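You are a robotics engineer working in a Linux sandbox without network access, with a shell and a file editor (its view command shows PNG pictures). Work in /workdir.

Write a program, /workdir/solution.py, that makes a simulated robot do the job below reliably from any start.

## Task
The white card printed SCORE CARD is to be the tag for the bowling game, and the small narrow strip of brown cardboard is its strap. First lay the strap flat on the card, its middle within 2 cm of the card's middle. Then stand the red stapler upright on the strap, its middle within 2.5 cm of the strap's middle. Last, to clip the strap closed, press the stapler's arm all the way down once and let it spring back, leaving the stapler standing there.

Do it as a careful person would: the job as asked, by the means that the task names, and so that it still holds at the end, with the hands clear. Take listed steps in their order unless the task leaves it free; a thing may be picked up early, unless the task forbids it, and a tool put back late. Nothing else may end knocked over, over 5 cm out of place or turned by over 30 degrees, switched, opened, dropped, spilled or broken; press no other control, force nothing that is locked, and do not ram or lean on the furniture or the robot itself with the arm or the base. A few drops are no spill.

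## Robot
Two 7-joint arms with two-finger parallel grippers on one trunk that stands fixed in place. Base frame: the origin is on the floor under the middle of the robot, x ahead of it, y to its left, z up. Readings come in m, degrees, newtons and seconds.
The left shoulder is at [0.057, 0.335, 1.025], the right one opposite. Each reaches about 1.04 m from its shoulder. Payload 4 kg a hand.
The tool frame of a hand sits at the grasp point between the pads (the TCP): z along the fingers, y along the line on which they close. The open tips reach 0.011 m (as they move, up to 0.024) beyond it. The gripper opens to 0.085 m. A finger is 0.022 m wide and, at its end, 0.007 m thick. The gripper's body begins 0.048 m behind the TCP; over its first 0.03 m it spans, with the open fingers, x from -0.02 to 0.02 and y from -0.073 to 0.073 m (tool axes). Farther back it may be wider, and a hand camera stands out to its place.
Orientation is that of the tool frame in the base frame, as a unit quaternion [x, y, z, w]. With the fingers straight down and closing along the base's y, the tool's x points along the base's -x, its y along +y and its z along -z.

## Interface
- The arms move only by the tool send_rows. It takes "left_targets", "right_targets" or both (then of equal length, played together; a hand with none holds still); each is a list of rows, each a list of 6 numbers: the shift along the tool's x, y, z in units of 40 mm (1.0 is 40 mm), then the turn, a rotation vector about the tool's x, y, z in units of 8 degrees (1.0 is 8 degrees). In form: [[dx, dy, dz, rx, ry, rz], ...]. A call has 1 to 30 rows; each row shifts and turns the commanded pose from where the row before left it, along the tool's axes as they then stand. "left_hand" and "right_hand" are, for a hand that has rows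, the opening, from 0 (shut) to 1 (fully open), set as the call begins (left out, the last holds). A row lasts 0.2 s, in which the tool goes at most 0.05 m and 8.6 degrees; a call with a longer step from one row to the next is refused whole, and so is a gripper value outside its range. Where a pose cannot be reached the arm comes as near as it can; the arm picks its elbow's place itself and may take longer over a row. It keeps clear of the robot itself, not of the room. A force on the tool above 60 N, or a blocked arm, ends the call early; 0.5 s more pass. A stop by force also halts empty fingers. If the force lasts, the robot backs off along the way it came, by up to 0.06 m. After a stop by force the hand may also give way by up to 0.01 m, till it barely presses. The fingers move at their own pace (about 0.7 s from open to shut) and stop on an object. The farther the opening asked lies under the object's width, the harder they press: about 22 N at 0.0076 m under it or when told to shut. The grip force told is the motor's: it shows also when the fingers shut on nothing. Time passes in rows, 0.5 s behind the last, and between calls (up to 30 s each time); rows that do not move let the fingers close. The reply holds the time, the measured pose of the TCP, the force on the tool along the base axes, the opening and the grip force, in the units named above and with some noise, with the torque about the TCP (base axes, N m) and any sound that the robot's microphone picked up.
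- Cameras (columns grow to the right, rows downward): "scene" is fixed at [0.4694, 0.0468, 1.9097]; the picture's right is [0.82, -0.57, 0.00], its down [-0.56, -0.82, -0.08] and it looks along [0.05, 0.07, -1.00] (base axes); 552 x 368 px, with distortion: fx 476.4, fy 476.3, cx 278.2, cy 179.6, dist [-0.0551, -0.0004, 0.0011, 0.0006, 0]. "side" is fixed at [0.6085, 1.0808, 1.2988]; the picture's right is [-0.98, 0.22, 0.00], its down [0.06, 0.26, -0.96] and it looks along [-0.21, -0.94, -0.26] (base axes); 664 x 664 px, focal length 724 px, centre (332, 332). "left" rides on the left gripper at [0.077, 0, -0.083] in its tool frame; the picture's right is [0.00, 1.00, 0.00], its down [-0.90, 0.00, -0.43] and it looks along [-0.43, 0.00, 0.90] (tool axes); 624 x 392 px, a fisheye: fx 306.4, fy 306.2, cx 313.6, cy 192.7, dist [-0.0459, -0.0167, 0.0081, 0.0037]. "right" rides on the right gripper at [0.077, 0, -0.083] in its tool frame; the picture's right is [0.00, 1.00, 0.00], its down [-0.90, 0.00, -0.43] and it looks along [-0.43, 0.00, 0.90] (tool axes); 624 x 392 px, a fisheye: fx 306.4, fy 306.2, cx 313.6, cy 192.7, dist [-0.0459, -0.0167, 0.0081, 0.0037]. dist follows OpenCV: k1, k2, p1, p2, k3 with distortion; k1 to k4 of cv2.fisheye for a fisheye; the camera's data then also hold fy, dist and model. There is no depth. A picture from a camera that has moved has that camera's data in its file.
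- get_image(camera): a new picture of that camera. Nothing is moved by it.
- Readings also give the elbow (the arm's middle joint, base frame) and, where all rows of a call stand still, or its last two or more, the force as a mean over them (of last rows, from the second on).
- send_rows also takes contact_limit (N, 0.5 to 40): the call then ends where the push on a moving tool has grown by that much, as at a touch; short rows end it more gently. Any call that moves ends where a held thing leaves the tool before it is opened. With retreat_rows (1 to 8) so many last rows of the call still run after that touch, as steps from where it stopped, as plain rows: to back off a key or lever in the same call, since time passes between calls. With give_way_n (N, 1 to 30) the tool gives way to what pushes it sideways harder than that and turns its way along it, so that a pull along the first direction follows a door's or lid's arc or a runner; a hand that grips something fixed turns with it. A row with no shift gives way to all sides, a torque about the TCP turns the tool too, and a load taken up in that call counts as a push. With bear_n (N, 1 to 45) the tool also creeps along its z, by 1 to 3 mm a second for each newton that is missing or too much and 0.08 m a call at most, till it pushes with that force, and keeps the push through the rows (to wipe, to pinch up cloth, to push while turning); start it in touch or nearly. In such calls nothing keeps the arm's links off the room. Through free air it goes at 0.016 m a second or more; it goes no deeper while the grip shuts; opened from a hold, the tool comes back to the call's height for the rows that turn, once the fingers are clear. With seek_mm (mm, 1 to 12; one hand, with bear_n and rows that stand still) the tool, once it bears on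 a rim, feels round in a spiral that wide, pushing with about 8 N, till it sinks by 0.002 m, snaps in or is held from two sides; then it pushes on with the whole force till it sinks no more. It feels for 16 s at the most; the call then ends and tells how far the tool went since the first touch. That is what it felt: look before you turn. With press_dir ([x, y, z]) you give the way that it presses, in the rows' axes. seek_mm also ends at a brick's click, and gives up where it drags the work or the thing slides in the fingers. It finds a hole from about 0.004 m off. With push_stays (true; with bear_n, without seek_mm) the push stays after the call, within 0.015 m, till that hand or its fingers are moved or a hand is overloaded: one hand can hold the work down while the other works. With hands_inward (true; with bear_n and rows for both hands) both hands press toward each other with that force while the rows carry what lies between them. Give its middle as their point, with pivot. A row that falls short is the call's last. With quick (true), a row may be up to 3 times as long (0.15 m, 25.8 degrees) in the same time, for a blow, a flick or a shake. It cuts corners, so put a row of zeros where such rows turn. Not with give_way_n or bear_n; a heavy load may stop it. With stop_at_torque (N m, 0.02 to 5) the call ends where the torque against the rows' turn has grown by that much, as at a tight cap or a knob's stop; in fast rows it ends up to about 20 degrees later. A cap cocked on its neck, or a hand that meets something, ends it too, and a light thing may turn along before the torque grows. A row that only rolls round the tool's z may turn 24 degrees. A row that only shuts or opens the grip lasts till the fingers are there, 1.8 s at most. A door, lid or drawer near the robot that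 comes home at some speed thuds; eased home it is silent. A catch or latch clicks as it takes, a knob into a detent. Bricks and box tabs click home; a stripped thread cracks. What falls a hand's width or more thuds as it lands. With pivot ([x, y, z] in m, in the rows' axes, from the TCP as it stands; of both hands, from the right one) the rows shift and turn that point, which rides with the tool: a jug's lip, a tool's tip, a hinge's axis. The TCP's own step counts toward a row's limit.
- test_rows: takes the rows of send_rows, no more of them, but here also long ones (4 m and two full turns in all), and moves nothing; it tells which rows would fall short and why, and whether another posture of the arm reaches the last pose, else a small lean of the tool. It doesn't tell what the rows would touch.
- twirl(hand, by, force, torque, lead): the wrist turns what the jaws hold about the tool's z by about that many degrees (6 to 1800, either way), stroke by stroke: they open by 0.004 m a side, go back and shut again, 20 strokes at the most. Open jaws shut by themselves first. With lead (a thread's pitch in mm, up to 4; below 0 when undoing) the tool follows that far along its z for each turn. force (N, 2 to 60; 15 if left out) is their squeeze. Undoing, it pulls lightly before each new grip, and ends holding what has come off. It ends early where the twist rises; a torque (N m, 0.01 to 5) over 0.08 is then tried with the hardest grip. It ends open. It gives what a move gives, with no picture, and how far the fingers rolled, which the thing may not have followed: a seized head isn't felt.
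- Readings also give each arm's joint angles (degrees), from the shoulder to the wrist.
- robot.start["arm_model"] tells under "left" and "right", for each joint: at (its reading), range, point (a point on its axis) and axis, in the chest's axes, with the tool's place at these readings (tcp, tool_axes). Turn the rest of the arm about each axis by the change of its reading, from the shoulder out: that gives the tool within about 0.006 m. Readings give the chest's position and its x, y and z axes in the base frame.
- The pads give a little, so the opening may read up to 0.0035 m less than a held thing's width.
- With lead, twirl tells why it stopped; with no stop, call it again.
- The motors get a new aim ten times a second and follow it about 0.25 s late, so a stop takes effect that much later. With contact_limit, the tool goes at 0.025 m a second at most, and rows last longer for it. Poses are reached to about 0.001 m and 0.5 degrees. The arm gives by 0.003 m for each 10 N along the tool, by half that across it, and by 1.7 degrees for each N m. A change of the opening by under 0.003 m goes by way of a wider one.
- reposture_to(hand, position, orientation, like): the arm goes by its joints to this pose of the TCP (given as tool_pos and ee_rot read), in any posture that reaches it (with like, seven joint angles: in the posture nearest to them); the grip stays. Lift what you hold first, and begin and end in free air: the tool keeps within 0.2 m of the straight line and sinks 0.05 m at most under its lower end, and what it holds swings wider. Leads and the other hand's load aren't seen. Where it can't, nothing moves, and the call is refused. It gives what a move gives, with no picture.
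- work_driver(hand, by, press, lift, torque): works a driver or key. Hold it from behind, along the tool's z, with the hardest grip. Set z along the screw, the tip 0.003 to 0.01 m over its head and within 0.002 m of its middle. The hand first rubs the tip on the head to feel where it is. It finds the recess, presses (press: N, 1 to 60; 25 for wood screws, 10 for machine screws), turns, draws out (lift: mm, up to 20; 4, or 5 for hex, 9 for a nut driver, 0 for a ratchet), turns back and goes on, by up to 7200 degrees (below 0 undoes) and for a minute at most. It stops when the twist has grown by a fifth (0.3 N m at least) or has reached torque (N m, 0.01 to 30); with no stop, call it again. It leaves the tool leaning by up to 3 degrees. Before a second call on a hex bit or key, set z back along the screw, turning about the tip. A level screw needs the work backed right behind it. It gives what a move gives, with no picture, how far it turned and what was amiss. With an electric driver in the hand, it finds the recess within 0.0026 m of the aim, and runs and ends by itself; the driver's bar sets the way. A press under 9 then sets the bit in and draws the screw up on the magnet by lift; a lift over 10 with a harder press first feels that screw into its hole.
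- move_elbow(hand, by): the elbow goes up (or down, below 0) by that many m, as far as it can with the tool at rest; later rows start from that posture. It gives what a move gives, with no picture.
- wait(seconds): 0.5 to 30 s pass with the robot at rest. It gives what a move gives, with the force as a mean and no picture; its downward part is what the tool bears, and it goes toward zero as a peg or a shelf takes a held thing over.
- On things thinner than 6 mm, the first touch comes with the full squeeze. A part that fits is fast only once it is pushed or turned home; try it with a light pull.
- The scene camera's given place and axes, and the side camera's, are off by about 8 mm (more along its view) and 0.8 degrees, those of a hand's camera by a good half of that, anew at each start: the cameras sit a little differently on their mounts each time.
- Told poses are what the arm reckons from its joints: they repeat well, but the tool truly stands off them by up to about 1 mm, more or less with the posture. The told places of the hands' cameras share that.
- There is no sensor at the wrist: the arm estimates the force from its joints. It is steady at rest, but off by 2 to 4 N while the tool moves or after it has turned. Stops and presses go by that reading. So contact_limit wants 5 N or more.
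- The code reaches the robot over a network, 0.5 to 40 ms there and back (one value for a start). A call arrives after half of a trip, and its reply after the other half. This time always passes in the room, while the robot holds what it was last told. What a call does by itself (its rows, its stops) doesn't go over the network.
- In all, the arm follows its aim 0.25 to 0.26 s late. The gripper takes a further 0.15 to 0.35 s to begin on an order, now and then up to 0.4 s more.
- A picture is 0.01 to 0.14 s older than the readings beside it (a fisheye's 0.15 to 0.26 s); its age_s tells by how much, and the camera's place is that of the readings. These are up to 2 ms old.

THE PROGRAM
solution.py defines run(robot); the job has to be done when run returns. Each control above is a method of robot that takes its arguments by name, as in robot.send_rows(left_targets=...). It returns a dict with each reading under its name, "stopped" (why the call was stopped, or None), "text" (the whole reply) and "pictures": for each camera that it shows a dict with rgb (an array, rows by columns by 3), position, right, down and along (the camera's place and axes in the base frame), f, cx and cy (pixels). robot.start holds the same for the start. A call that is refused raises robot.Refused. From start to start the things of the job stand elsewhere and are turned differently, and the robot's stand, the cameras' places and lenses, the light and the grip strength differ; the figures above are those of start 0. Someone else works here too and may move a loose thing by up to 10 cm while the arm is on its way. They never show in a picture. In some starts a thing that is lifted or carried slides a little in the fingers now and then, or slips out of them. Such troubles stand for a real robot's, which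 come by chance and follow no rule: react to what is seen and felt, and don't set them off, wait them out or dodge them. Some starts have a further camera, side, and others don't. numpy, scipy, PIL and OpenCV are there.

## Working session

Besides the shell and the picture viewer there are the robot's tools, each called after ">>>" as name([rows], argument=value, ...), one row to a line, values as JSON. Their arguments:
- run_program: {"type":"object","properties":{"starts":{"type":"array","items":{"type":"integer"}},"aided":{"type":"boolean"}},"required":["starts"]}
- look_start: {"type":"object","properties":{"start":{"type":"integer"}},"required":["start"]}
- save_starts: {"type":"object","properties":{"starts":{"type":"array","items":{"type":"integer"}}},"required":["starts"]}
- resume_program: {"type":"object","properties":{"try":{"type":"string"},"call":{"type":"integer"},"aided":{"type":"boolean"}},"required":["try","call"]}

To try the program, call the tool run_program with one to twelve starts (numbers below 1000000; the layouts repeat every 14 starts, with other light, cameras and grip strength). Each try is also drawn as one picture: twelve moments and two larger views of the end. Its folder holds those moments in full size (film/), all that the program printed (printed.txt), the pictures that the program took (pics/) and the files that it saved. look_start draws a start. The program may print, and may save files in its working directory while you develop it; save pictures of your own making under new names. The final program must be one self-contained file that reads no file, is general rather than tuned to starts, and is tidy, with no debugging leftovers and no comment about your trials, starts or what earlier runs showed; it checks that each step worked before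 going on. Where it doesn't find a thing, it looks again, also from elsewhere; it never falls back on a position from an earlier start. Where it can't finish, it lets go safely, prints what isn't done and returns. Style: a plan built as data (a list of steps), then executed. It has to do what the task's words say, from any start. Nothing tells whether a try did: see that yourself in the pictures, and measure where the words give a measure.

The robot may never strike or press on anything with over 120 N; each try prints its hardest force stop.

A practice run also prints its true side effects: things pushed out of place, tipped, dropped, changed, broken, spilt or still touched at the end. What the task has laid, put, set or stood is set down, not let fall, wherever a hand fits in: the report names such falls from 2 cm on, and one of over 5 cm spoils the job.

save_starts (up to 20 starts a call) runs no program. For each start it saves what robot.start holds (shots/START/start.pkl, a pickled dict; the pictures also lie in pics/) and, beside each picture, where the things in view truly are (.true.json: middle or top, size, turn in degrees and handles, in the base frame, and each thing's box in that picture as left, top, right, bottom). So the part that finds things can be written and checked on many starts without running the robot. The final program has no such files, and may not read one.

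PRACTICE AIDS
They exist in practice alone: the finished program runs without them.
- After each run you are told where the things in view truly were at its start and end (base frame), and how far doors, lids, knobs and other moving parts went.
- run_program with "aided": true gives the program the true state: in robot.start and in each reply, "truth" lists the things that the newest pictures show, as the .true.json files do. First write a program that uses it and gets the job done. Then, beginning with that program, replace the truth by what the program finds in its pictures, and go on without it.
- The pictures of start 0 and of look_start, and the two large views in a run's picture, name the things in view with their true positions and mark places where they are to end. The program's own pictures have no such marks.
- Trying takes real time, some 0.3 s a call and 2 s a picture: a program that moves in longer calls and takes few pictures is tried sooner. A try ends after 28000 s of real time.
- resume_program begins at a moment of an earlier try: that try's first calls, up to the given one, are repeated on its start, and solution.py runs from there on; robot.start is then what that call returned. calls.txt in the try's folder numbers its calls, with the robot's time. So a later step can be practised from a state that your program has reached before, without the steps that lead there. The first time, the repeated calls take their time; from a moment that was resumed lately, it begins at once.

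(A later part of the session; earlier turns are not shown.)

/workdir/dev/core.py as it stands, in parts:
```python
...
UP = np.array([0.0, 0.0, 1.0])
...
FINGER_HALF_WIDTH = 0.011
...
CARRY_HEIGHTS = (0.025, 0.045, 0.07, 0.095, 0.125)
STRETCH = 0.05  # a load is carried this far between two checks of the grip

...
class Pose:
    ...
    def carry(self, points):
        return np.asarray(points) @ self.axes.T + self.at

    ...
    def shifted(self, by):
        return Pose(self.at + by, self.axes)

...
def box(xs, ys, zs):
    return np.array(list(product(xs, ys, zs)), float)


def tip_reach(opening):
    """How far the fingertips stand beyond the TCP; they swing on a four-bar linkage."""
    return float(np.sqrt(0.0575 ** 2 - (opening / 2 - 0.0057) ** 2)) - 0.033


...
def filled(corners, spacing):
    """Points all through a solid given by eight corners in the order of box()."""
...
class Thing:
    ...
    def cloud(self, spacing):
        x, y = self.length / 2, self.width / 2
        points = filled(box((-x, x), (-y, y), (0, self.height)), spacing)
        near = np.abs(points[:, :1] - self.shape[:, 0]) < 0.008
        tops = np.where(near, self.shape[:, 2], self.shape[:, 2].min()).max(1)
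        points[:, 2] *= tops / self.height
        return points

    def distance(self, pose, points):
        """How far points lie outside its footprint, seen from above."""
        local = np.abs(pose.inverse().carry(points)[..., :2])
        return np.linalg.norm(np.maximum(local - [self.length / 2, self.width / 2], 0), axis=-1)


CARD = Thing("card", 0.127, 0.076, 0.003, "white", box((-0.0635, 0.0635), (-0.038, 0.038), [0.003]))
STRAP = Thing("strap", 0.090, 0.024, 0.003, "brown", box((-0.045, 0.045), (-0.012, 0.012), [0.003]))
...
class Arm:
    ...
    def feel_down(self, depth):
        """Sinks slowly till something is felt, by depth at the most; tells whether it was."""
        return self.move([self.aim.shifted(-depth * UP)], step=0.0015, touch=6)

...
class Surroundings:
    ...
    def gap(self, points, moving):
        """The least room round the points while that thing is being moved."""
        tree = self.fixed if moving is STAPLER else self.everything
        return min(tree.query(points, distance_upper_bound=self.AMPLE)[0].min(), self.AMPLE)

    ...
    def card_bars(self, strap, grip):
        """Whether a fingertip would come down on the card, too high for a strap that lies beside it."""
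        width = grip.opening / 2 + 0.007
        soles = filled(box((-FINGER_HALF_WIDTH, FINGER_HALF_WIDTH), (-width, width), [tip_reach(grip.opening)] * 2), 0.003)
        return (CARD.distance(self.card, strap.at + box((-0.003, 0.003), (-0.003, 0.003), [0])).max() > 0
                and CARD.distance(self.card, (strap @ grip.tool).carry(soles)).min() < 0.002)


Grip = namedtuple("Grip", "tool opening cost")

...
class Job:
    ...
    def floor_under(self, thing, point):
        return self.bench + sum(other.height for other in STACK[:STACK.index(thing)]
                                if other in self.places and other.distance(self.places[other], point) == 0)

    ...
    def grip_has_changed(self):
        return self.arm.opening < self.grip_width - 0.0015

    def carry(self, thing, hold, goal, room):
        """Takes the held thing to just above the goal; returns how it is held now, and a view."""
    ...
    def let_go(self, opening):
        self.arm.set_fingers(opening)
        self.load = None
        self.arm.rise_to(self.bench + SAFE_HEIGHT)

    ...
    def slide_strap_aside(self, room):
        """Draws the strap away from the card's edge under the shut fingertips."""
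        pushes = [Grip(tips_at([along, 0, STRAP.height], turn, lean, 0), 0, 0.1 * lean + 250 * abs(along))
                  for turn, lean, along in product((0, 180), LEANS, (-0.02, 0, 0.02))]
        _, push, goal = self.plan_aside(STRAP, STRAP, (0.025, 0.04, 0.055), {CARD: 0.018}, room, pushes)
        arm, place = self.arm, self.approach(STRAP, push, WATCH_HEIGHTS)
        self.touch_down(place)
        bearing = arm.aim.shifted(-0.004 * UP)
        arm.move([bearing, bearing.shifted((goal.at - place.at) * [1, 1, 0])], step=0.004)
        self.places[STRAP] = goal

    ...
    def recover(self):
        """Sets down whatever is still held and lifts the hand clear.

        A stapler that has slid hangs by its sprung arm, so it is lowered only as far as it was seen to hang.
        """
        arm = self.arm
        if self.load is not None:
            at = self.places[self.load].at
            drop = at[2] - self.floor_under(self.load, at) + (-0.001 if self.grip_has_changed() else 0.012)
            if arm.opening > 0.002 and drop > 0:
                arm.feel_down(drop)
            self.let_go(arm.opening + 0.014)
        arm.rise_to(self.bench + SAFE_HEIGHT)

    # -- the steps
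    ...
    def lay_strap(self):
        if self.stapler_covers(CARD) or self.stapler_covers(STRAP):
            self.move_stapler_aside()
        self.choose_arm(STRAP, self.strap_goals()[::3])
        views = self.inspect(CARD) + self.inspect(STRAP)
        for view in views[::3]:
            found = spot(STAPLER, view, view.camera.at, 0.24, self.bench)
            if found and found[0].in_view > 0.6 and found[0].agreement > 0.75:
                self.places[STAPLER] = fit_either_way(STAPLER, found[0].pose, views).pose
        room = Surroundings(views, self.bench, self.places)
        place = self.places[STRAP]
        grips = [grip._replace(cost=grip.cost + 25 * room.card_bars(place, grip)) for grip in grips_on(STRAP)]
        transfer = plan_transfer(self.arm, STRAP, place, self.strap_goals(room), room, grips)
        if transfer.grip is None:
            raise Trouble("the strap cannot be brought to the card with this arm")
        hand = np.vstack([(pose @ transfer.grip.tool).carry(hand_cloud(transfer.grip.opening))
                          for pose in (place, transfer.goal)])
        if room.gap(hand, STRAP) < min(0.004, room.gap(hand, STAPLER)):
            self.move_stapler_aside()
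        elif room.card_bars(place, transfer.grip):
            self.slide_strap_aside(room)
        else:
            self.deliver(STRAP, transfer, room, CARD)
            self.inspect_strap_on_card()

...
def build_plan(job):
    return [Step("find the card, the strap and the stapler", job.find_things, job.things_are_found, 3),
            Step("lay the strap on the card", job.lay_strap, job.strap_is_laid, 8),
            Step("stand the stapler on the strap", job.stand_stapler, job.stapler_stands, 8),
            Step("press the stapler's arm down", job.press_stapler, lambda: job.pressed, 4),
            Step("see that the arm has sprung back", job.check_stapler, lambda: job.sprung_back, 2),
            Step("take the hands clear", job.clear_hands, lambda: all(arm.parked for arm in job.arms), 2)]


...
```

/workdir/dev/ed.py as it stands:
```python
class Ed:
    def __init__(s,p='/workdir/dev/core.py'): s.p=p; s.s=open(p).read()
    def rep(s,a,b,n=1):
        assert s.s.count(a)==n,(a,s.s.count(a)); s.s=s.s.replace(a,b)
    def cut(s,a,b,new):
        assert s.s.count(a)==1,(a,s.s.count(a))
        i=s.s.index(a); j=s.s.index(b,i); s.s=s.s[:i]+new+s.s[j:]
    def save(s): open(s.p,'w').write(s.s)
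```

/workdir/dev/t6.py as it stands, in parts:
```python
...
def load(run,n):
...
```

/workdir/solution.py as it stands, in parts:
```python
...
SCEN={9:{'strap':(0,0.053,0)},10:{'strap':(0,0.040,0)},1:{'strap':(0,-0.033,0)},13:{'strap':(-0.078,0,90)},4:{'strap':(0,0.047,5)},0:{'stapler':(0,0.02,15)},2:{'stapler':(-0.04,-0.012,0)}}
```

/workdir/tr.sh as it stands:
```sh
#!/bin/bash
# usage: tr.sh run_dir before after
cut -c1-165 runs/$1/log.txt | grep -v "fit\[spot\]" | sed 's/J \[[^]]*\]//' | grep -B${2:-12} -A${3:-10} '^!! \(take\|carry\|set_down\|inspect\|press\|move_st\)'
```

>>> run_program(starts=[23,24,29,41,18,14,16], aided=true)

```text
start 23: the program ran to its end; ended at 255 s after 183 calls; force stops 0; side effects: none; picture: runs/010_start23/film.png
truly, at the start (base frame, m): cardboard strip middle [0.713, 0.017, 0.882], turned 180.0 degrees; cardboard score card middle [0.632, -0.091, 0.882], turned 177.0 degrees; stapler middle [0.784, -0.079, 0.896], turned 180.0 degrees; stapler arm middle [0.783, -0.079, 0.921], turned to -0.0 degrees (shut 0.0, open 9.0); cardboard template middle [0.623, 0.2, 0.882], turned -90.0 degrees; vice jaw middle [0.485, 0.52, 0.95], slid to -0.0 (shut 0.0, open 0.08); vice screw bar middle [0.41, 0.52, 0.926], turned to -0.0 degrees (shut 0.0, open 200.0)
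truly, at the end (base frame, m): cardboard strip middle [0.633, -0.094, 0.885], turned 153.0 degrees; cardboard score card middle [0.633, -0.094, 0.881], turned 177.0 degrees; stapler middle [0.627, -0.088, 0.902], turned 151.0 degrees; stapler arm middle [0.626, -0.087, 0.927], turned to -0.0 degrees (shut 0.0, open 9.0); vice jaw middle [0.485, 0.52, 0.95], slid to -0.0 (shut 0.0, open 0.08); vice screw bar middle [0.41, 0.52, 0.926], turned to -0.0 degrees (shut 0.0, open 200.0); cardboard sign middle [0.6, -0.55, 0.882], turned -90.0 degrees; cardboard snippet middle [0.667, 0.47, 0.882], turned -40.0 degrees; cardboard snippet middle [0.689, 0.439, 0.882], turned -110.0 degrees; cardboard template middle [0.623, 0.2, 0.882], turned -90.0 degrees; cardboard snippet middle [0.71, 0.469, 0.882], turned 180.0 degrees; art brush middle [0.6, -0.7, 0.886], turned -90.0 degrees
truly, parts that move: stapler arm turns from 0 (shut) to 9 (open) degrees: -0 at the start, -0 to 9 on the way, -0 at the end; vice jaw slides from 0 (shut) to 80 (open) mm: -0 at the start, -0 to -0 on the way, -0 at the end; vice screw bar turns from 0 (shut) to 200 (open) degrees: -0 at the start, -0 to -0 on the way, -0 at the end; left workbench drawer slides from 0 (shut) to 385 (open) mm: 0 at the start, 0 to 0 on the way, 0 at the end; right workbench drawer slides from 0 (shut) to 385 (open) mm: 0 at the start, 0 to 0 on the way, 0 at the end; timer dial turns from 0 (shut) to 355 (open) degrees: 0 at the start, 0 to 0 on the way, 0 at the end
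While trying to stand the stapler on the strap: the stapler is no longer where it was
The job is done.

start 24: the program ran to its end; ended at 311 s after 207 calls; force stops 0; side effects: none; picture: runs/010_start24/film.png
truly, at the start (base frame, m): cardboard strip middle [0.721, 0.286, 0.882], turned 180.0 degrees; cardboard score card middle [0.595, 0.041, 0.882], turned -160.0 degrees; stapler middle [0.632, -0.259, 0.896], turned 180.0 degrees; stapler arm middle [0.63, -0.259, 0.921], turned to -0.0 degrees (shut 0.0, open 9.0); vice screw bar middle [0.41, 0.62, 0.926], turned to -0.0 degrees (shut 0.0, open 200.0); vice jaw middle [0.485, 0.62, 0.95], slid to -0.0 (shut 0.0, open 0.08); cardboard sign middle [0.6, -0.45, 0.882], turned -90.0 degrees; cardboard snippet middle [0.667, 0.57, 0.882], turned -40.0 degrees; lid middle [0.77, -0.15, 0.953], turned -90.0 degrees; cardboard template middle [0.623, 0.3, 0.882], turned -90.0 degrees; cardboard snippet middle [0.689, 0.539, 0.882], turned -110.0 degrees; small enamel tin middle [0.77, -0.15, 0.915], turned -90.0 degrees; cardboard snippet middle [0.71, 0.569, 0.882], turned 180.0 degrees
truly, at the end (base frame, m): cardboard strip middle [0.582, 0.087, 0.883], turned -160.0 degrees; cardboard score card middle [0.595, 0.041, 0.882], turned -160.0 degrees; stapler middle [0.632, -0.259, 0.896], turned 180.0 degrees; stapler arm middle [0.63, -0.259, 0.921], turned to -0.0 degrees (shut 0.0, open 9.0); vice jaw middle [0.485, 0.62, 0.95], slid to -0.0 (shut 0.0, open 0.08); vice screw bar middle [0.41, 0.62, 0.926], turned to -0.0 degrees (shut 0.0, open 200.0); cardboard sign middle [0.6, -0.45, 0.882], turned -90.0 degrees; cardboard template middle [0.623, 0.3, 0.882], turned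 -90.0 degrees; art brush middle [0.6, -0.6, 0.886], turned -90.0 degrees
truly, parts that move: stapler arm turns from 0 (shut) to 9 (open) degrees: -0 at the start, -0 to -0 on the way, -0 at the end; vice screw bar turns from 0 (shut) to 200 (open) degrees: -0 at the start, -0 to -0 on the way, -0 at the end; vice jaw slides from 0 (shut) to 80 (open) mm: -0 at the start, -0 to -0 on the way, -0 at the end; left workbench drawer slides from 0 (shut) to 385 (open) mm: 0 at the start, 0 to 0 on the way, 0 at the end
Not done: lay the strap on the card; stand the stapler on the strap; press the stapler's arm down; see that the arm has sprung back

start 29: the program ran to its end; ended at 301 s after 204 calls; force stops 0; side effects: score card was pushed out of place; picture: runs/010_start29/film.png
truly, at the start (base frame, m): cardboard strip middle [0.49, 0.08, 0.882], turned -180.0 degrees; cardboard score card middle [0.706, 0.153, 0.882], turned 148.0 degrees; stapler middle [0.766, -0.057, 0.896], turned 180.0 degrees; stapler arm middle [0.765, -0.057, 0.921], turned to -0.0 degrees (shut 0.0, open 9.0); cardboard template middle [0.572, 0.3, 0.882], turned -90.0 degrees; vice jaw middle [0.435, 0.62, 0.95], slid to -0.0 (shut 0.0, open 0.08); lid middle [0.72, -0.15, 0.953], turned -90.0 degrees
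truly, at the end (base frame, m): cardboard strip middle [0.529, -0.037, 0.885], turned 154.0 degrees; cardboard score card middle [0.543, -0.006, 0.882], turned 154.0 degrees; stapler middle [0.766, -0.057, 0.896], turned 180.0 degrees; stapler arm middle [0.765, -0.057, 0.921], turned to -0.0 degrees (shut 0.0, open 9.0); vice jaw middle [0.435, 0.62, 0.95], slid to -0.0 (shut 0.0, open 0.08); vice screw bar middle [0.36, 0.62, 0.926], turned to -0.0 degrees (shut 0.0, open 200.0); cardboard sign middle [0.55, -0.45, 0.882], turned -90.0 degrees; cardboard template middle [0.572, 0.3, 0.882], turned -90.0 degrees; art brush middle [0.55, -0.6, 0.886], turned -90.0 degrees
truly, parts that move: stapler arm turns from 0 (shut) to 9 (open) degrees: -0 at the start, -0 to -0 on the way, -0 at the end; vice jaw slides from 0 (shut) to 80 (open) mm: -0 at the start, -0 to -0 on the way, -0 at the end; vice screw bar turns from 0 (shut) to 200 (open) degrees: -0 at the start, -0 to -0 on the way, -0 at the end; timer dial turns from 0 (shut) to 355 (open) degrees: 0 at the start, 0 to 0 on the way, 0 at the end
While trying to lay the strap on the card: the strap is no longer where it was
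Not done: lay the strap on the card; stand the stapler on the strap; press the stapler's arm down; see that the arm has sprung back

start 41: the program ran to its end; ended at 236 s after 164 calls; force stops 0; side effects: none; picture: runs/010_start41/film.png
truly, at the start (base frame, m): cardboard strip middle [0.598, 0.171, 0.882], turned 180.0 degrees; cardboard score card middle [0.723, 0.177, 0.882], turned 145.0 degrees; stapler middle [0.759, -0.01, 0.896], turned 180.0 degrees; stapler arm middle [0.758, -0.01, 0.921], turned to -0.0 degrees (shut 0.0, open 9.0); cardboard template middle [0.573, 0.3, 0.882], turned -90.0 degrees; lid middle [0.72, -0.15, 0.953], turned -90.0 degrees; small enamel tin middle [0.72, -0.15, 0.915], turned -90.0 degrees
truly, at the end (base frame, m): cardboard strip middle [0.725, 0.174, 0.885], turned 145.0 degrees; cardboard score card middle [0.725, 0.176, 0.881], turned 145.0 degrees; stapler middle [0.719, 0.18, 0.902], turned 145.0 degrees; stapler arm middle [0.718, 0.181, 0.927], turned to -0.0 degrees (shut 0.0, open 9.0); vice jaw middle [0.435, 0.62, 0.95], slid to -0.0 (shut 0.0, open 0.08); vice screw bar middle [0.36, 0.62, 0.926], turned to -0.0 degrees (shut 0.0, open 200.0); cardboard sign middle [0.55, -0.45, 0.882], turned -90.0 degrees; cardboard template middle [0.573, 0.3, 0.882], turned -90.0 degrees; art brush middle [0.55, -0.6, 0.886], turned -90.0 degrees; cardboard snippet middle [0.639, 0.539, 0.882], turned -110.0 degrees; cardboard snippet middle [0.66, 0.569, 0.882], turned 180.0 degrees
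truly, parts that move: stapler arm turns from 0 (shut) to 9 (open) degrees: -0 at the start, -0 to 9 on the way, -0 at the end; vice jaw slides from 0 (shut) to 80 (open) mm: -0 at the start, -0 to -0 on the way, -0 at the end; vice screw bar turns from 0 (shut) to 200 (open) degrees: -0 at the start, -0 to -0 on the way, -0 at the end; timer dial turns from 0 (shut) to 355 (open) degrees: 0 at the start, 0 to 0 on the way, 0 at the end; bottom left small parts cabinet drawer slides from 0 (shut) to 125 (open) mm: 0 at the start, 0 to 0 on the way, 0 at the end
The job is done.

start 18: the program ran to its end; ended at 402 s after 276 calls; force stops 0; side effects: none; picture: runs/010_start18/film.png
truly, at the start (base frame, m): cardboard strip middle [0.477, -0.032, 0.882], turned 180.0 degrees; cardboard score card middle [0.494, -0.131, 0.882], turned 5.0 degrees; stapler middle [0.617, -0.3, 0.896], turned 180.0 degrees; stapler arm middle [0.615, -0.3, 0.921], turned to -0.0 degrees (shut 0.0, open 9.0); cardboard sign middle [0.55, -0.5, 0.882], turned -90.0 degrees; cardboard template middle [0.573, 0.25, 0.882], turned -90.0 degrees; lid middle [0.72, -0.2, 0.953], turned -90.0 degrees; art brush middle [0.55, -0.65, 0.886], turned -90.0 degrees; small enamel tin middle [0.72, -0.2, 0.915], turned -90.0 degrees
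truly, at the end (base frame, m): cardboard strip middle [0.5, -0.112, 0.885], turned 177.0 degrees; cardboard score card middle [0.497, -0.113, 0.881], turned -4.0 degrees; stapler middle [0.492, -0.111, 0.902], turned 177.0 degrees; stapler arm middle [0.49, -0.111, 0.927], turned to -0.0 degrees (shut 0.0, open 9.0); cardboard sign middle [0.55, -0.5, 0.882], turned -90.0 degrees; cardboard template middle [0.573, 0.25, 0.882], turned -90.0 degrees; cardboard snippet middle [0.639, 0.489, 0.882], turned -110.0 degrees; art brush middle [0.55, -0.65, 0.886], turned -90.0 degrees; cardboard snippet middle [0.66, 0.519, 0.882], turned 180.0 degrees; lid middle [0.72, -0.2, 0.953], turned -90.0 degrees
truly, parts that move: stapler arm turns from 0 (shut) to 9 (open) degrees: -0 at the start, -0 to 9 on the way, -0 at the end; vice jaw slides from 0 (shut) to 80 (open) mm: -0 at the start, -0 to -0 on the way, -0 at the end; vice screw bar turns from 0 (shut) to 200 (open) degrees: -0 at the start, -0 to -0 on the way, -0 at the end; timer dial turns from 0 (shut) to 355 (open) degrees: 0 at the start, 0 to 0 on the way, 0 at the end; desk fan speed dial turns from 0 (shut) to 120 (open) degrees: 0 at the start, 0 to 0 on the way, 0 at the end
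The job is done.

start 14: the program ran to its end; ended at 289 s after 226 calls; force stops 0; side effects: none; picture: runs/010_start14/film.png
truly, at the start (base frame, m): cardboard strip middle [0.709, 0.205, 0.882], turned 180.0 degrees; cardboard score card middle [0.658, -0.01, 0.882], turned 102.0 degrees; stapler middle [0.532, 0.036, 0.896], turned 180.0 degrees; stapler arm middle [0.531, 0.036, 0.921], turned to -0.0 degrees (shut 0.0, open 9.0); vice screw bar middle [0.36, 0.52, 0.926], turned to -0.0 degrees (shut 0.0, open 200.0); vice jaw middle [0.435, 0.52, 0.95], slid to -0.0 (shut 0.0, open 0.08); cardboard snippet middle [0.617, 0.471, 0.882], turned -40.0 degrees; lid middle [0.72, -0.25, 0.953], turned -90.0 degrees
truly, at the end (base frame, m): cardboard strip middle [0.659, -0.009, 0.885], turned 138.0 degrees; cardboard score card middle [0.658, -0.009, 0.881], turned 102.0 degrees; stapler middle [0.655, -0.004, 0.902], turned 137.0 degrees; stapler arm middle [0.654, -0.003, 0.927], turned to -0.0 degrees (shut 0.0, open 9.0); vice jaw middle [0.435, 0.52, 0.95], slid to -0.0 (shut 0.0, open 0.08); vice screw bar middle [0.36, 0.52, 0.926], turned to -0.0 degrees (shut 0.0, open 200.0); cardboard sign middle [0.55, -0.55, 0.882], turned -90.0 degrees; cardboard snippet middle [0.617, 0.471, 0.882], turned -40.0 degrees; cardboard snippet middle [0.639, 0.439, 0.882], turned -110.0 degrees; cardboard template middle [0.573, 0.2, 0.882], turned -90.0 degrees; cardboard snippet middle [0.66, 0.469, 0.882], turned 180.0 degrees; art brush middle [0.55, -0.7, 0.886], turned -90.0 degrees; lid middle [0.72, -0.25, 0.953], turned -90.0 degrees; small enamel tin middle [0.72, -0.25, 0.915], turned -90.0 degrees
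truly, parts that move: stapler arm turns from 0 (shut) to 9 (open) degrees: -0 at the start, -0 to 9 on the way, -0 at the end; vice screw bar turns from 0 (shut) to 200 (open) degrees: -0 at the start, -0 to -0 on the way, -0 at the end; vice jaw slides from 0 (shut) to 80 (open) mm: -0 at the start, -0 to -0 on the way, -0 at the end; left workbench drawer slides from 0 (shut) to 385 (open) mm: 0 at the start, 0 to 0 on the way, 0 at the end; timer dial turns from 0 (shut) to 355 (open) degrees: 0 at the start, 0 to 0 on the way, 0 at the end
While trying to lay the strap on the card: the strap is no longer where it was
While trying to stand the stapler on the strap: the stapler slid in the fingers
The job is done.

start 16: the program ran to its end; ended at 337 s after 267 calls; force stops 0; side effects: none; picture: runs/010_start16/film.png
truly, at the start (base frame, m): cardboard strip middle [0.516, 0.021, 0.882], turned 180.0 degrees; cardboard score card middle [0.778, 0.035, 0.882], turned 162.0 degrees; stapler middle [0.661, 0.111, 0.896], turned 180.0 degrees; stapler arm middle [0.66, 0.111, 0.921], turned to -0.0 degrees (shut 0.0, open 9.0); lid middle [0.77, -0.2, 0.953], turned -90.0 degrees; small enamel tin middle [0.77, -0.2, 0.915], turned -90.0 degrees; cardboard template middle [0.623, 0.25, 0.882], turned -90.0 degrees
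truly, at the end (base frame, m): cardboard strip middle [0.778, 0.035, 0.885], turned 173.0 degrees; cardboard score card middle [0.778, 0.036, 0.881], turned 162.0 degrees; stapler middle [0.771, 0.034, 0.902], turned 174.0 degrees; stapler arm middle [0.77, 0.034, 0.927], turned to -0.0 degrees (shut 0.0, open 9.0); vice jaw middle [0.485, 0.57, 0.95], slid to -0.0 (shut 0.0, open 0.08); vice screw bar middle [0.41, 0.57, 0.926], turned to -0.0 degrees (shut 0.0, open 200.0); cardboard sign middle [0.6, -0.5, 0.882], turned -90.0 degrees; cardboard template middle [0.623, 0.25, 0.882], turned -90.0 degrees; cardboard snippet middle [0.689, 0.489, 0.882], turned -110.0 degrees; art brush middle [0.6, -0.65, 0.886], turned -90.0 degrees; cardboard snippet middle [0.71, 0.519, 0.882], turned 180.0 degrees
truly, parts that move: stapler arm turns from 0 (shut) to 9 (open) degrees: -0 at the start, -0 to 9 on the way, -0 at the end; vice jaw slides from 0 (shut) to 80 (open) mm: -0 at the start, -0 to -0 on the way, -0 at the end; vice screw bar turns from 0 (shut) to 200 (open) degrees: -0 at the start, -0 to -0 on the way, -0 at the end; left workbench drawer slides from 0 (shut) to 385 (open) mm: 0 at the start, 0 to 0 on the way, 0 at the end; timer dial turns from 0 (shut) to 355 (open) degrees: 0 at the start, 0 to 0 on the way, 0 at the end
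While trying to stand the stapler on the strap: the stapler slid in the fingers
While trying to stand the stapler on the strap: the stapler slid in the fingers
The job is done.
```

```bash
cd /workdir && cat > ev.sh <<'EOF'
#!/bin/bash
# compact event list of a run
grep -E "^>> (take|set_down|slide|move_st|press|find)|^!! (take|carry|set_down|inspect|press|move_st|slide|recover)|TRUE|SCEN" runs/$1/log.txt | sed 's/ bench 0.*//; s/cardboard //; s/score //; s/TRUE //; s/0\.//g; s/, / /g' | cut -c1-90 | tr -s ' ' | tr '\n' ';'; echo
EOF
chmod +x ev.sh; for s in 23 24 18 41; do echo "== $s"; ./ev.sh 010_start$s; done;  for s in 24; do cut -c1-150 runs/010_start$s/log.txt | grep -v "fit\[\(spot\|follow\)\]" | sed 's/J \[[^]]*\]//' | grep -B1 -A17 -m2 "^>> slide"; done
```

```text
== 23
 strip [713 017 882] 180 0; card [632 -091 882] 177.0 0; stapler [784 -079 896] 180 0;>> find_things;>> take strap; strip [713 018 882] 179.0 0; strip [631 -091 906] 153.0 0;SCENARIO strap (0 053 0);>> set_down strap; strip [635 -038 882] 177.0 0; card [632 -094 882] 177.0 0;>> slide_strap_aside; strip [646 -019 882] 177.0 0;>> take strap; strip [632 -093 907] 153.0 0;>> set_down strap; strip [633 -094 885] 153.0 0;>> take stapler; stapler [791 -126 896] -155.0 0;!! take the stapler is no longer where it was;>> take stapler; stapler [79 -125 896] -155.0 0; stapler [663 -022 921] 153.0 0; stapler [627 -087 928] 152.0 1;>> set_down stapler; card [633 -094 881] 177.0 0; stapler [627 -088 902] 152.0 0;>> press_stapler;
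== 24
 strip [721 286 882] 180 0; card [595 041 882] -160 0; stapler [632 -259 896] 180 0;>> find_things;>> take strap; strip [721 287 882] -180 0; strip [595 041 907] -160 0;SCENARIO strap (0 04 0);>> set_down strap; strip [584 079 884] -160 13;>> slide_strap_aside; strip [584 08 884] -160 12;>> slide_strap_aside; strip [583 081 884] -160 12; card [595 04 882] -160 0;>> slide_strap_aside; strip [583 083 884] -160 10;>> slide_strap_aside; strip [582 085 884] -160 9; card [595 041 882] -160 0;>> slide_strap_aside; strip [582 085 883] -160 9;>> slide_strap_aside; strip [582 086 883] -160 9;>> slide_strap_aside;
== 18
 strip [477 -032 882] 180 0; card [494 -131 882] 5.0 0; stapler [617 -3 896] 180 0;>> find_things;>> take strap; strip [493 -131 906] -175.0 0;SCENARIO strap (0 047 5);>> set_down strap; strip [494 -085 884] -170 8;>> slide_strap_aside; strip [495 -085 884] -170 7; card [495 -132 882] 4.0 0;>> slide_strap_aside; strip [498 -08 884] -170 7; card [498 -129 882] 4.0 0;>> slide_strap_aside; card [498 -128 882] 4.0 0;>> slide_strap_aside; strip [505 -069 883] -173.0 7; card [502 -118 882] 1.0 0;>> slide_strap_aside; strip [504 -062 882] 177.0 0; card [497 -113 882] -4.0 0;>> slide_strap_aside; strip [515 -043 882] 177.0 0;>> take strap; strip [516 -043 882] 177.0 0; strip [498 -112 906] 177.0 0;>> set_down strap; strip [5 -112 885] 177.0 0;>> take stapler; stapler [491 -112 92] 177.0 0;>> set_down stapler; card [497 -113 881] -4.0 0; stapler [491 -112 902] 177.0 0;>> press_stapler; stapler [492 -111 902] 177.0 0;
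== 41
 strip [598 171 882] 180 0; card [723 177 882] 145.0 0; stapler [759 -01 896] 180 0;>> find_things;>> take strap; strip [723 178 906] 146.0 0;SCENARIO strap (-078 0 90);>> set_down strap; strip [659 222 882] -125.0 0; card [725 176 882] 145.0 0;>> slide_strap_aside; strip [66 243 882] -124.0 0;>> take strap; strip [658 243 882] -125.0 0; strip [724 175 905] 146.0 0;>> set_down strap; strip [725 174 885] 145.0 0;>> take stapler; stapler [677 116 921] 145.0 0; stapler [719 178 925] 145.0 0;>> set_down stapler; card [725 176 881] 145.0 0; stapler [719 179 902] 145.0 0;>> press_stapler; stapler [719 18 902] 145.0 0;
PLAN left strap cost 26.0 grip [ 0.   0.  22.4] yaw 0.0 tilt 180.0 0.041999999999999996 goal [595.2  40.4 883. ] yaw 19.8 tilt 0.0 gaps [np.float64(14
>> slide_strap_aside bench 0.8800
PLAN left strap cost 1.7 grip [ 0.   0.  27.2] yaw 0.0 tilt 180.0 0 goal [583.6 119.2 880. ] yaw 20.4 tilt 0.0 gaps [np.float64(15.3), np.float64(18.1
  #58 92.1 send l n=12 c=None [0.5834, 0.0803, 1.0187] F [-1.5, 3.0, -1.3] w 0.0   
  #59 94.4 send l n=9 c=8 [0.5839, 0.0803, 0.9799] F [1.6, -1.0, 0.8] w 0.0   
  #60 pic 21 left
    fit[approach] strap 1 [584.   78.7 880. ] yaw 20.0 tilt 0.0 view 0.84 agree 1.00 err [-0.  -0.3]
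  #61 96.2 send l n=6 c=8 [0.5841, 0.0793, 0.9564] F [1.5, -2.6, -1.0] w 0.0   
  #62 pic 22 left
    fit[approach] strap 1 [583.8  78.9 880. ] yaw 19.9 tilt 0.0 view 0.72 agree 1.00 err [-0.2 -0.1]
  #63 98.7 send l n=8 c=8 [0.5841, 0.0793, 0.9224] F [-1.8, 1.2, 0.6] w 0.0   
  #64 pic 23 left
    fit[approach] strap 1 [584.2  78.8 880. ] yaw 20.0 tilt 0.0 view 0.56 agree 1.00 err [ 0.2 -0.2]
  #65 99.7 send l n=1 c=None [0.5842, 0.0793, 0.9228] F [-1.6, 0.8, 0.4] w 0.0   
  #66 102.8 send l n=23 c=6 [0.5846, 0.079, 0.9101] F [-0.9, 2.0, -0.1] w 0.0  stopped in row 13 (left hand): the force 
  #67 105.9 send l n=13 c=None [0.5833, 0.1204, 0.9065] F [-2.7, 0.0, 0.8] w 0.0   
>> recover bench 0.8800
  #68 107.8 send l n=7 c=None [0.5839, 0.12, 1.0195] F [0.2, 2.2, -0.8] w 0.0   
>> lay_strap bench 0.8800
--
PLAN left strap cost 25.9 grip [ 0.   0.  22.4] yaw 0.0 tilt 180.0 0.041999999999999996 goal [595.3  40.5 883. ] yaw 19.8 tilt 0.0 gaps [np.float64(15
>> slide_strap_aside bench 0.8800
PLAN left strap cost 1.6 grip [ 0.   0.  27.2] yaw 0.0 tilt 180.0 0 goal [583.3 120.7 880. ] yaw 20.3 tilt 0.0 gaps [np.float64(17.4), np.float64(19.2
  #81 125.7 send l n=12 c=None [0.583, 0.0812, 1.0186] F [-1.4, -0.1, -0.9] w 0.0   
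  #82 128.0 send l n=9 c=8 [0.5827, 0.0812, 0.9795] F [0.2, 1.1, -0.4] w 0.0   
  #83 pic 30 left
    fit[approach] strap 1 [583.7  80.  880. ] yaw 19.8 tilt 0.0 view 0.87 agree 1.00 err [-0.3  0. ]
  #84 129.8 send l n=6 c=8 [0.5824, 0.0805, 0.9569] F [1.1, 1.0, 2.0] w 0.0   
  #85 pic 31 left
    fit[approach] strap 1 [584.4  80.4 880. ] yaw 19.8 tilt 0.0 view 0.76 agree 1.00 err [0.4 0.4]
  #86 132.4 send l n=8 c=8 [0.5831, 0.0805, 0.9222] F [-0.1, 0.1, 0.0] w 0.0   
  #87 pic 32 left
    fit[approach] strap 1 [584.2  80.3 880. ] yaw 19.6 tilt 0.0 view 0.56 agree 1.00 err [0.2 0.3]
  #88 133.4 send l n=1 c=None [0.5832, 0.0805, 0.9225] F [-0.3, 0.6, -0.1] w 0.0   
  #89 136.5 send l n=23 c=6 [0.583, 0.0805, 0.91] F [-1.5, 0.1, 1.4] w 0.0  stopped in row 13 (left hand): the force on 
  #90 139.6 send l n=13 c=None [0.5819, 0.1216, 0.9065] F [0.6, -2.2, -2.6] w 0.0   
>> recover bench 0.8800
  #91 141.5 send l n=7 c=None [0.5822, 0.1219, 1.0186] F [-1.6, -2.0, -3.0] w 0.0   
>> lay_strap bench 0.8800
```

```bash
cd /workdir && for s in 14 16; do echo "== $s"; ./ev.sh 010_start$s; done; ./tr.sh 010_start16 13 4 | grep -v " pic "
```

```text
== 14
 strip [709 205 882] 180 0; card [658 -01 882] 102.0 0; stapler [532 036 896] 180 0;>> find_things;>> take strap; strip [619 167 882] -175.0 0;!! take the strap is no longer where it was;>> take strap; strip [659 -009 906] 139.0 0;>> set_down strap; strip [66 -01 885] 138.0 0;>> take stapler; stapler [532 036 904] 179.0 0;!! carry the stapler slid in the fingers; stapler [532 036 896] 179.0 0;>> take stapler; stapler [607 -062 919] 138.0 3; stapler [657 -009 925] 138.0 3;SCENARIO stapler (0 02 15);>> set_down stapler; strip [658 -012 885] 138.0 0; card [656 -011 881] 102.0 0; stapler [671 007 901] 153.0 6;>> move_stapler_aside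;>> take stapler; strip [659 -01 885] 138.0 0; card [658 -009 882] 102.0 0; stapler [673 009 902] 153.0 2; strip [659 -009 885] 138.0 0; stapler [672 148 924] 153.0 2;>> set_down stapler; stapler [673 148 896] 154.0 0;>> take stapler; stapler [672 148 896] 154.0 0; stapler [705 051 921] 138.0 0; stapler [655 -004 926] 137.0 0;>> set_down stapler; card [658 -009 881] 102.0 0; stapler [654 -004 902] 137.0 0;>> press_stapler; stapler [655 -004 902] 137.0 0;
== 16
 strip [516 021 882] 180 0; card [778 035 882] 162.0 0; stapler [661 111 896] 180 0;>> find_things;>> take strap; strip [516 02 882] -178.0 0; strip [78 035 906] 174.0 0;>> set_down strap; strip [78 034 885] 174.0 0;>> take stapler; stapler [781 11 915] 174.0 1; stapler [775 035 916] 174.0 0;!! carry the stapler slid in the fingers;>> move_stapler_aside; card [778 035 881] 162.0 0; stapler [775 035 902] 174.0 0;>> take stapler; card [778 034 881] 162.0 0; strip [779 035 885] 174.0 0; card [777 035 882] 162.0 0; stapler [774 175 921] 174.0 0;>> set_down stapler; stapler [774 175 896] 174.0 0;>> take stapler; stapler [779 145 898] 174.0 7;!! carry the stapler slid in the fingers; stapler [779 147 896] 174.0 0;>> take stapler; stapler [78 109 92] 174.0 0; stapler [772 036 925] 173.0 0;SCENARIO stapler (-04 -012 0);>> set_down stapler; card [778 035 881] 162.0 0; stapler [729 028 902] 174.0 5;>> move_stapler_aside;>> take stapler; strip [78 035 886] 173.0 2; card [778 036 882] 162.0 0; stapler [73 028 902] 174.0 5; strip [779 035 885] 173.0 0; stapler [679 -058 923] 174.0 5;>> set_down stapler; stapler [683 -059 896] 173.0 0;>> take stapler; stapler [764 -039 917] 173.0 0; stapler [771 035 925] 174.0 0;>> set_down stapler; strip [778 035 885] 173.0 0; card [778 036 881] 162.0 0; stapler [771 034 902] 174.0 0;>> press_stapler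;
      TRUE stapler [0.781, 0.11, 0.915] 174.0 1
    fit[in_hand] stapler 1 [780.7 108.4 904. ] yaw -5.9 tilt 0.0 view 0.69 agree 1.00 err [-0.3 -1.6]
    fit[follow] card 1 [780.2  32.9 882.2] yaw -17.8 tilt 0.0 view 0.63 agree 1.00 err [ 2.2 -2.1]
    fit[follow] strap 1 [780.8  32.2 883.8] yaw -6.0 tilt 0.0 view 0.83 agree 1.00 err [ 0.8 -1.8]
>> carry stapler bench 0.8808
ROUTE [[781.0, 108.0, 912.0], [774.0, 33.0, 912.0]] 0.0s
  #76 106.9 send l n=1 c=None [0.7726, 0.1097, 0.9372] F [-0.1, -2.2, -2.5] w 0.0369   
  #77 108.0 send l n=3 c=None [0.7686, 0.0725, 0.9381] F [-0.8, -1.8, -2.9] w 0.0369   
  #78 109.6 send l n=3 c=None [0.7654, 0.0342, 0.9376] F [1.1, 0.9, -3.2] w 0.0352   
      TRUE stapler [0.775, 0.035, 0.916] 174.0 0
    fit[in_hand] stapler 1 [774.3  33.2 901.7] yaw -6.2 tilt 0.0 view 0.73 agree 0.97 err [-0.7 -1.8]
!! carry the stapler slid in the fingers
!! stand_stapler the stapler slid in the fingers
>> recover bench 0.8808
  #80 112.2 send l n=10 c=6 [0.7658, 0.0343, 0.9243] F [0.1, -2.0, 0.8] w 0.0352   
  #81 113.3 send l n=1 c=None [0.7659, 0.0343, 0.9247] F [0.2, -2.5, 1.3] w 0.0492   
--
  #130 171.1 send l n=1 c=None [0.7662, 0.1751, 0.9193] F [-0.5, 1.2, 0.6] w 0.0564   
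  #131 174.6 send l n=22 c=6 [0.7658, 0.1753, 0.9043] F [1.0, -1.7, 2.1] w 0.0564  stopped in row 15 (left hand): the force on the tool c
  #132 175.3 send l n=1 c=None [0.7654, 0.175, 0.9065] F [-1.7, -2.3, 1.2] w 0.0564   
  #133 176.9 send l n=1 c=None [0.7652, 0.1751, 0.9068] F [0.8, 0.5, -0.5] w 0.038   
    fit[in_hand] stapler 1 [774.8 174.3 880.8] yaw -5.9 tilt 0.0 view 0.69 agree 0.97 err [ 0.8 -0.7]
>> carry stapler bench 0.8808
ROUTE [[775.0, 174.0, 906.0], [780.0, 108.0, 906.0]] 0.0s
  #135 178.2 send l n=4 c=None [0.7658, 0.1746, 0.9317] F [0.7, 0.5, -2.5] w 0.038   
  #136 179.3 send l n=3 c=None [0.7684, 0.1411, 0.9336] F [-0.8, -0.7, 2.9] w 0.0359   
      TRUE stapler [0.779, 0.145, 0.898] 174.0 7
    fit[in_hand] stapler 1 [778.8 140.1 882.8] yaw -6.1 tilt 0.0 view 0.82 agree 0.99 err [-0.2 -4.9]
!! carry the stapler slid in the fingers
!! stand_stapler the stapler slid in the fingers
>> recover bench 0.8808
  #138 180.1 send l n=1 c=6 [0.7684, 0.1413, 0.9334] F [-1.5, 0.7, 3.5] w 0.0359   
  #139 181.2 send l n=1 c=None [0.7684, 0.1421, 0.9302] F [1.4, 1.5, -3.4] w 0.05   
```

```bash
cd /workdir && python - <<'EOF'
import sys; sys.path.insert(0,'dev')
from ed import Ed
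e=Ed()
e.cut("        width = grip.opening / 2 + 0.007","Grip = namedtuple",'''        x, y, z = FINGER_HALF_WIDTH, grip.opening / 2 + 0.007, tip_reach(grip.opening)
        soles = (strap @ grip.tool).carry(filled(box((-x, x), (-y, y), (z, z)), 0.003))
        return CARD.distance(self.card, soles.mean(0)) > 0 and CARD.distance(self.card, soles).min() < 0.002


''')
e.rep('''        elif room.card_bars(place, transfer.grip):
''','''        elif room.card_bars(place, transfer.grip) and off_card.all():
''')
e.rep('''        if room.gap(hand, STRAP) < min(''','''        off_card = CARD.distance(self.places[CARD], place.carry(STRAP.cloud(0.004) * [0.97, 0.88, 0])) > 0
        if room.gap(hand, STRAP) < min(''')
e.rep("bearing = arm.aim.shifted(-0.004 * UP)","bearing = arm.aim.shifted((self.bench - 0.003 - arm.tip_height) * UP)")
e.rep("STRETCH = 0.05 ","STRETCH = 0.028 ")
e.cut("            drop = at[2] - self.floor_under(self.load","            self.let_go(arm.opening",'''            drop = at[2] - self.floor_under(self.load, at)
            if arm.opening > self.load.width / 2:
                arm.feel_down(max(drop + (-0.001 if self.grip_has_changed() else 0.012), 0))
                if drop > 0.005:
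                    self.put_down.add(self.load)
''')
e.rep("job.strap_is_laid, 8","job.strap_is_laid, 10"); e.rep("job.stapler_stands, 8","job.stapler_stands, 10")
e.save()
EOF
(cat dev/core.py dev/harness.py dev/scen_base.py; echo "SCEN={9:{'strap':(0,0.049,0)},10:{'strap':(0,0.040,0)},1:{'strap':(0,-0.034,0)},13:{'strap':(0,-0.044,12)},4:{'strap':(0,0.047,5)}}") > solution.py
```

```text
(no output)
```

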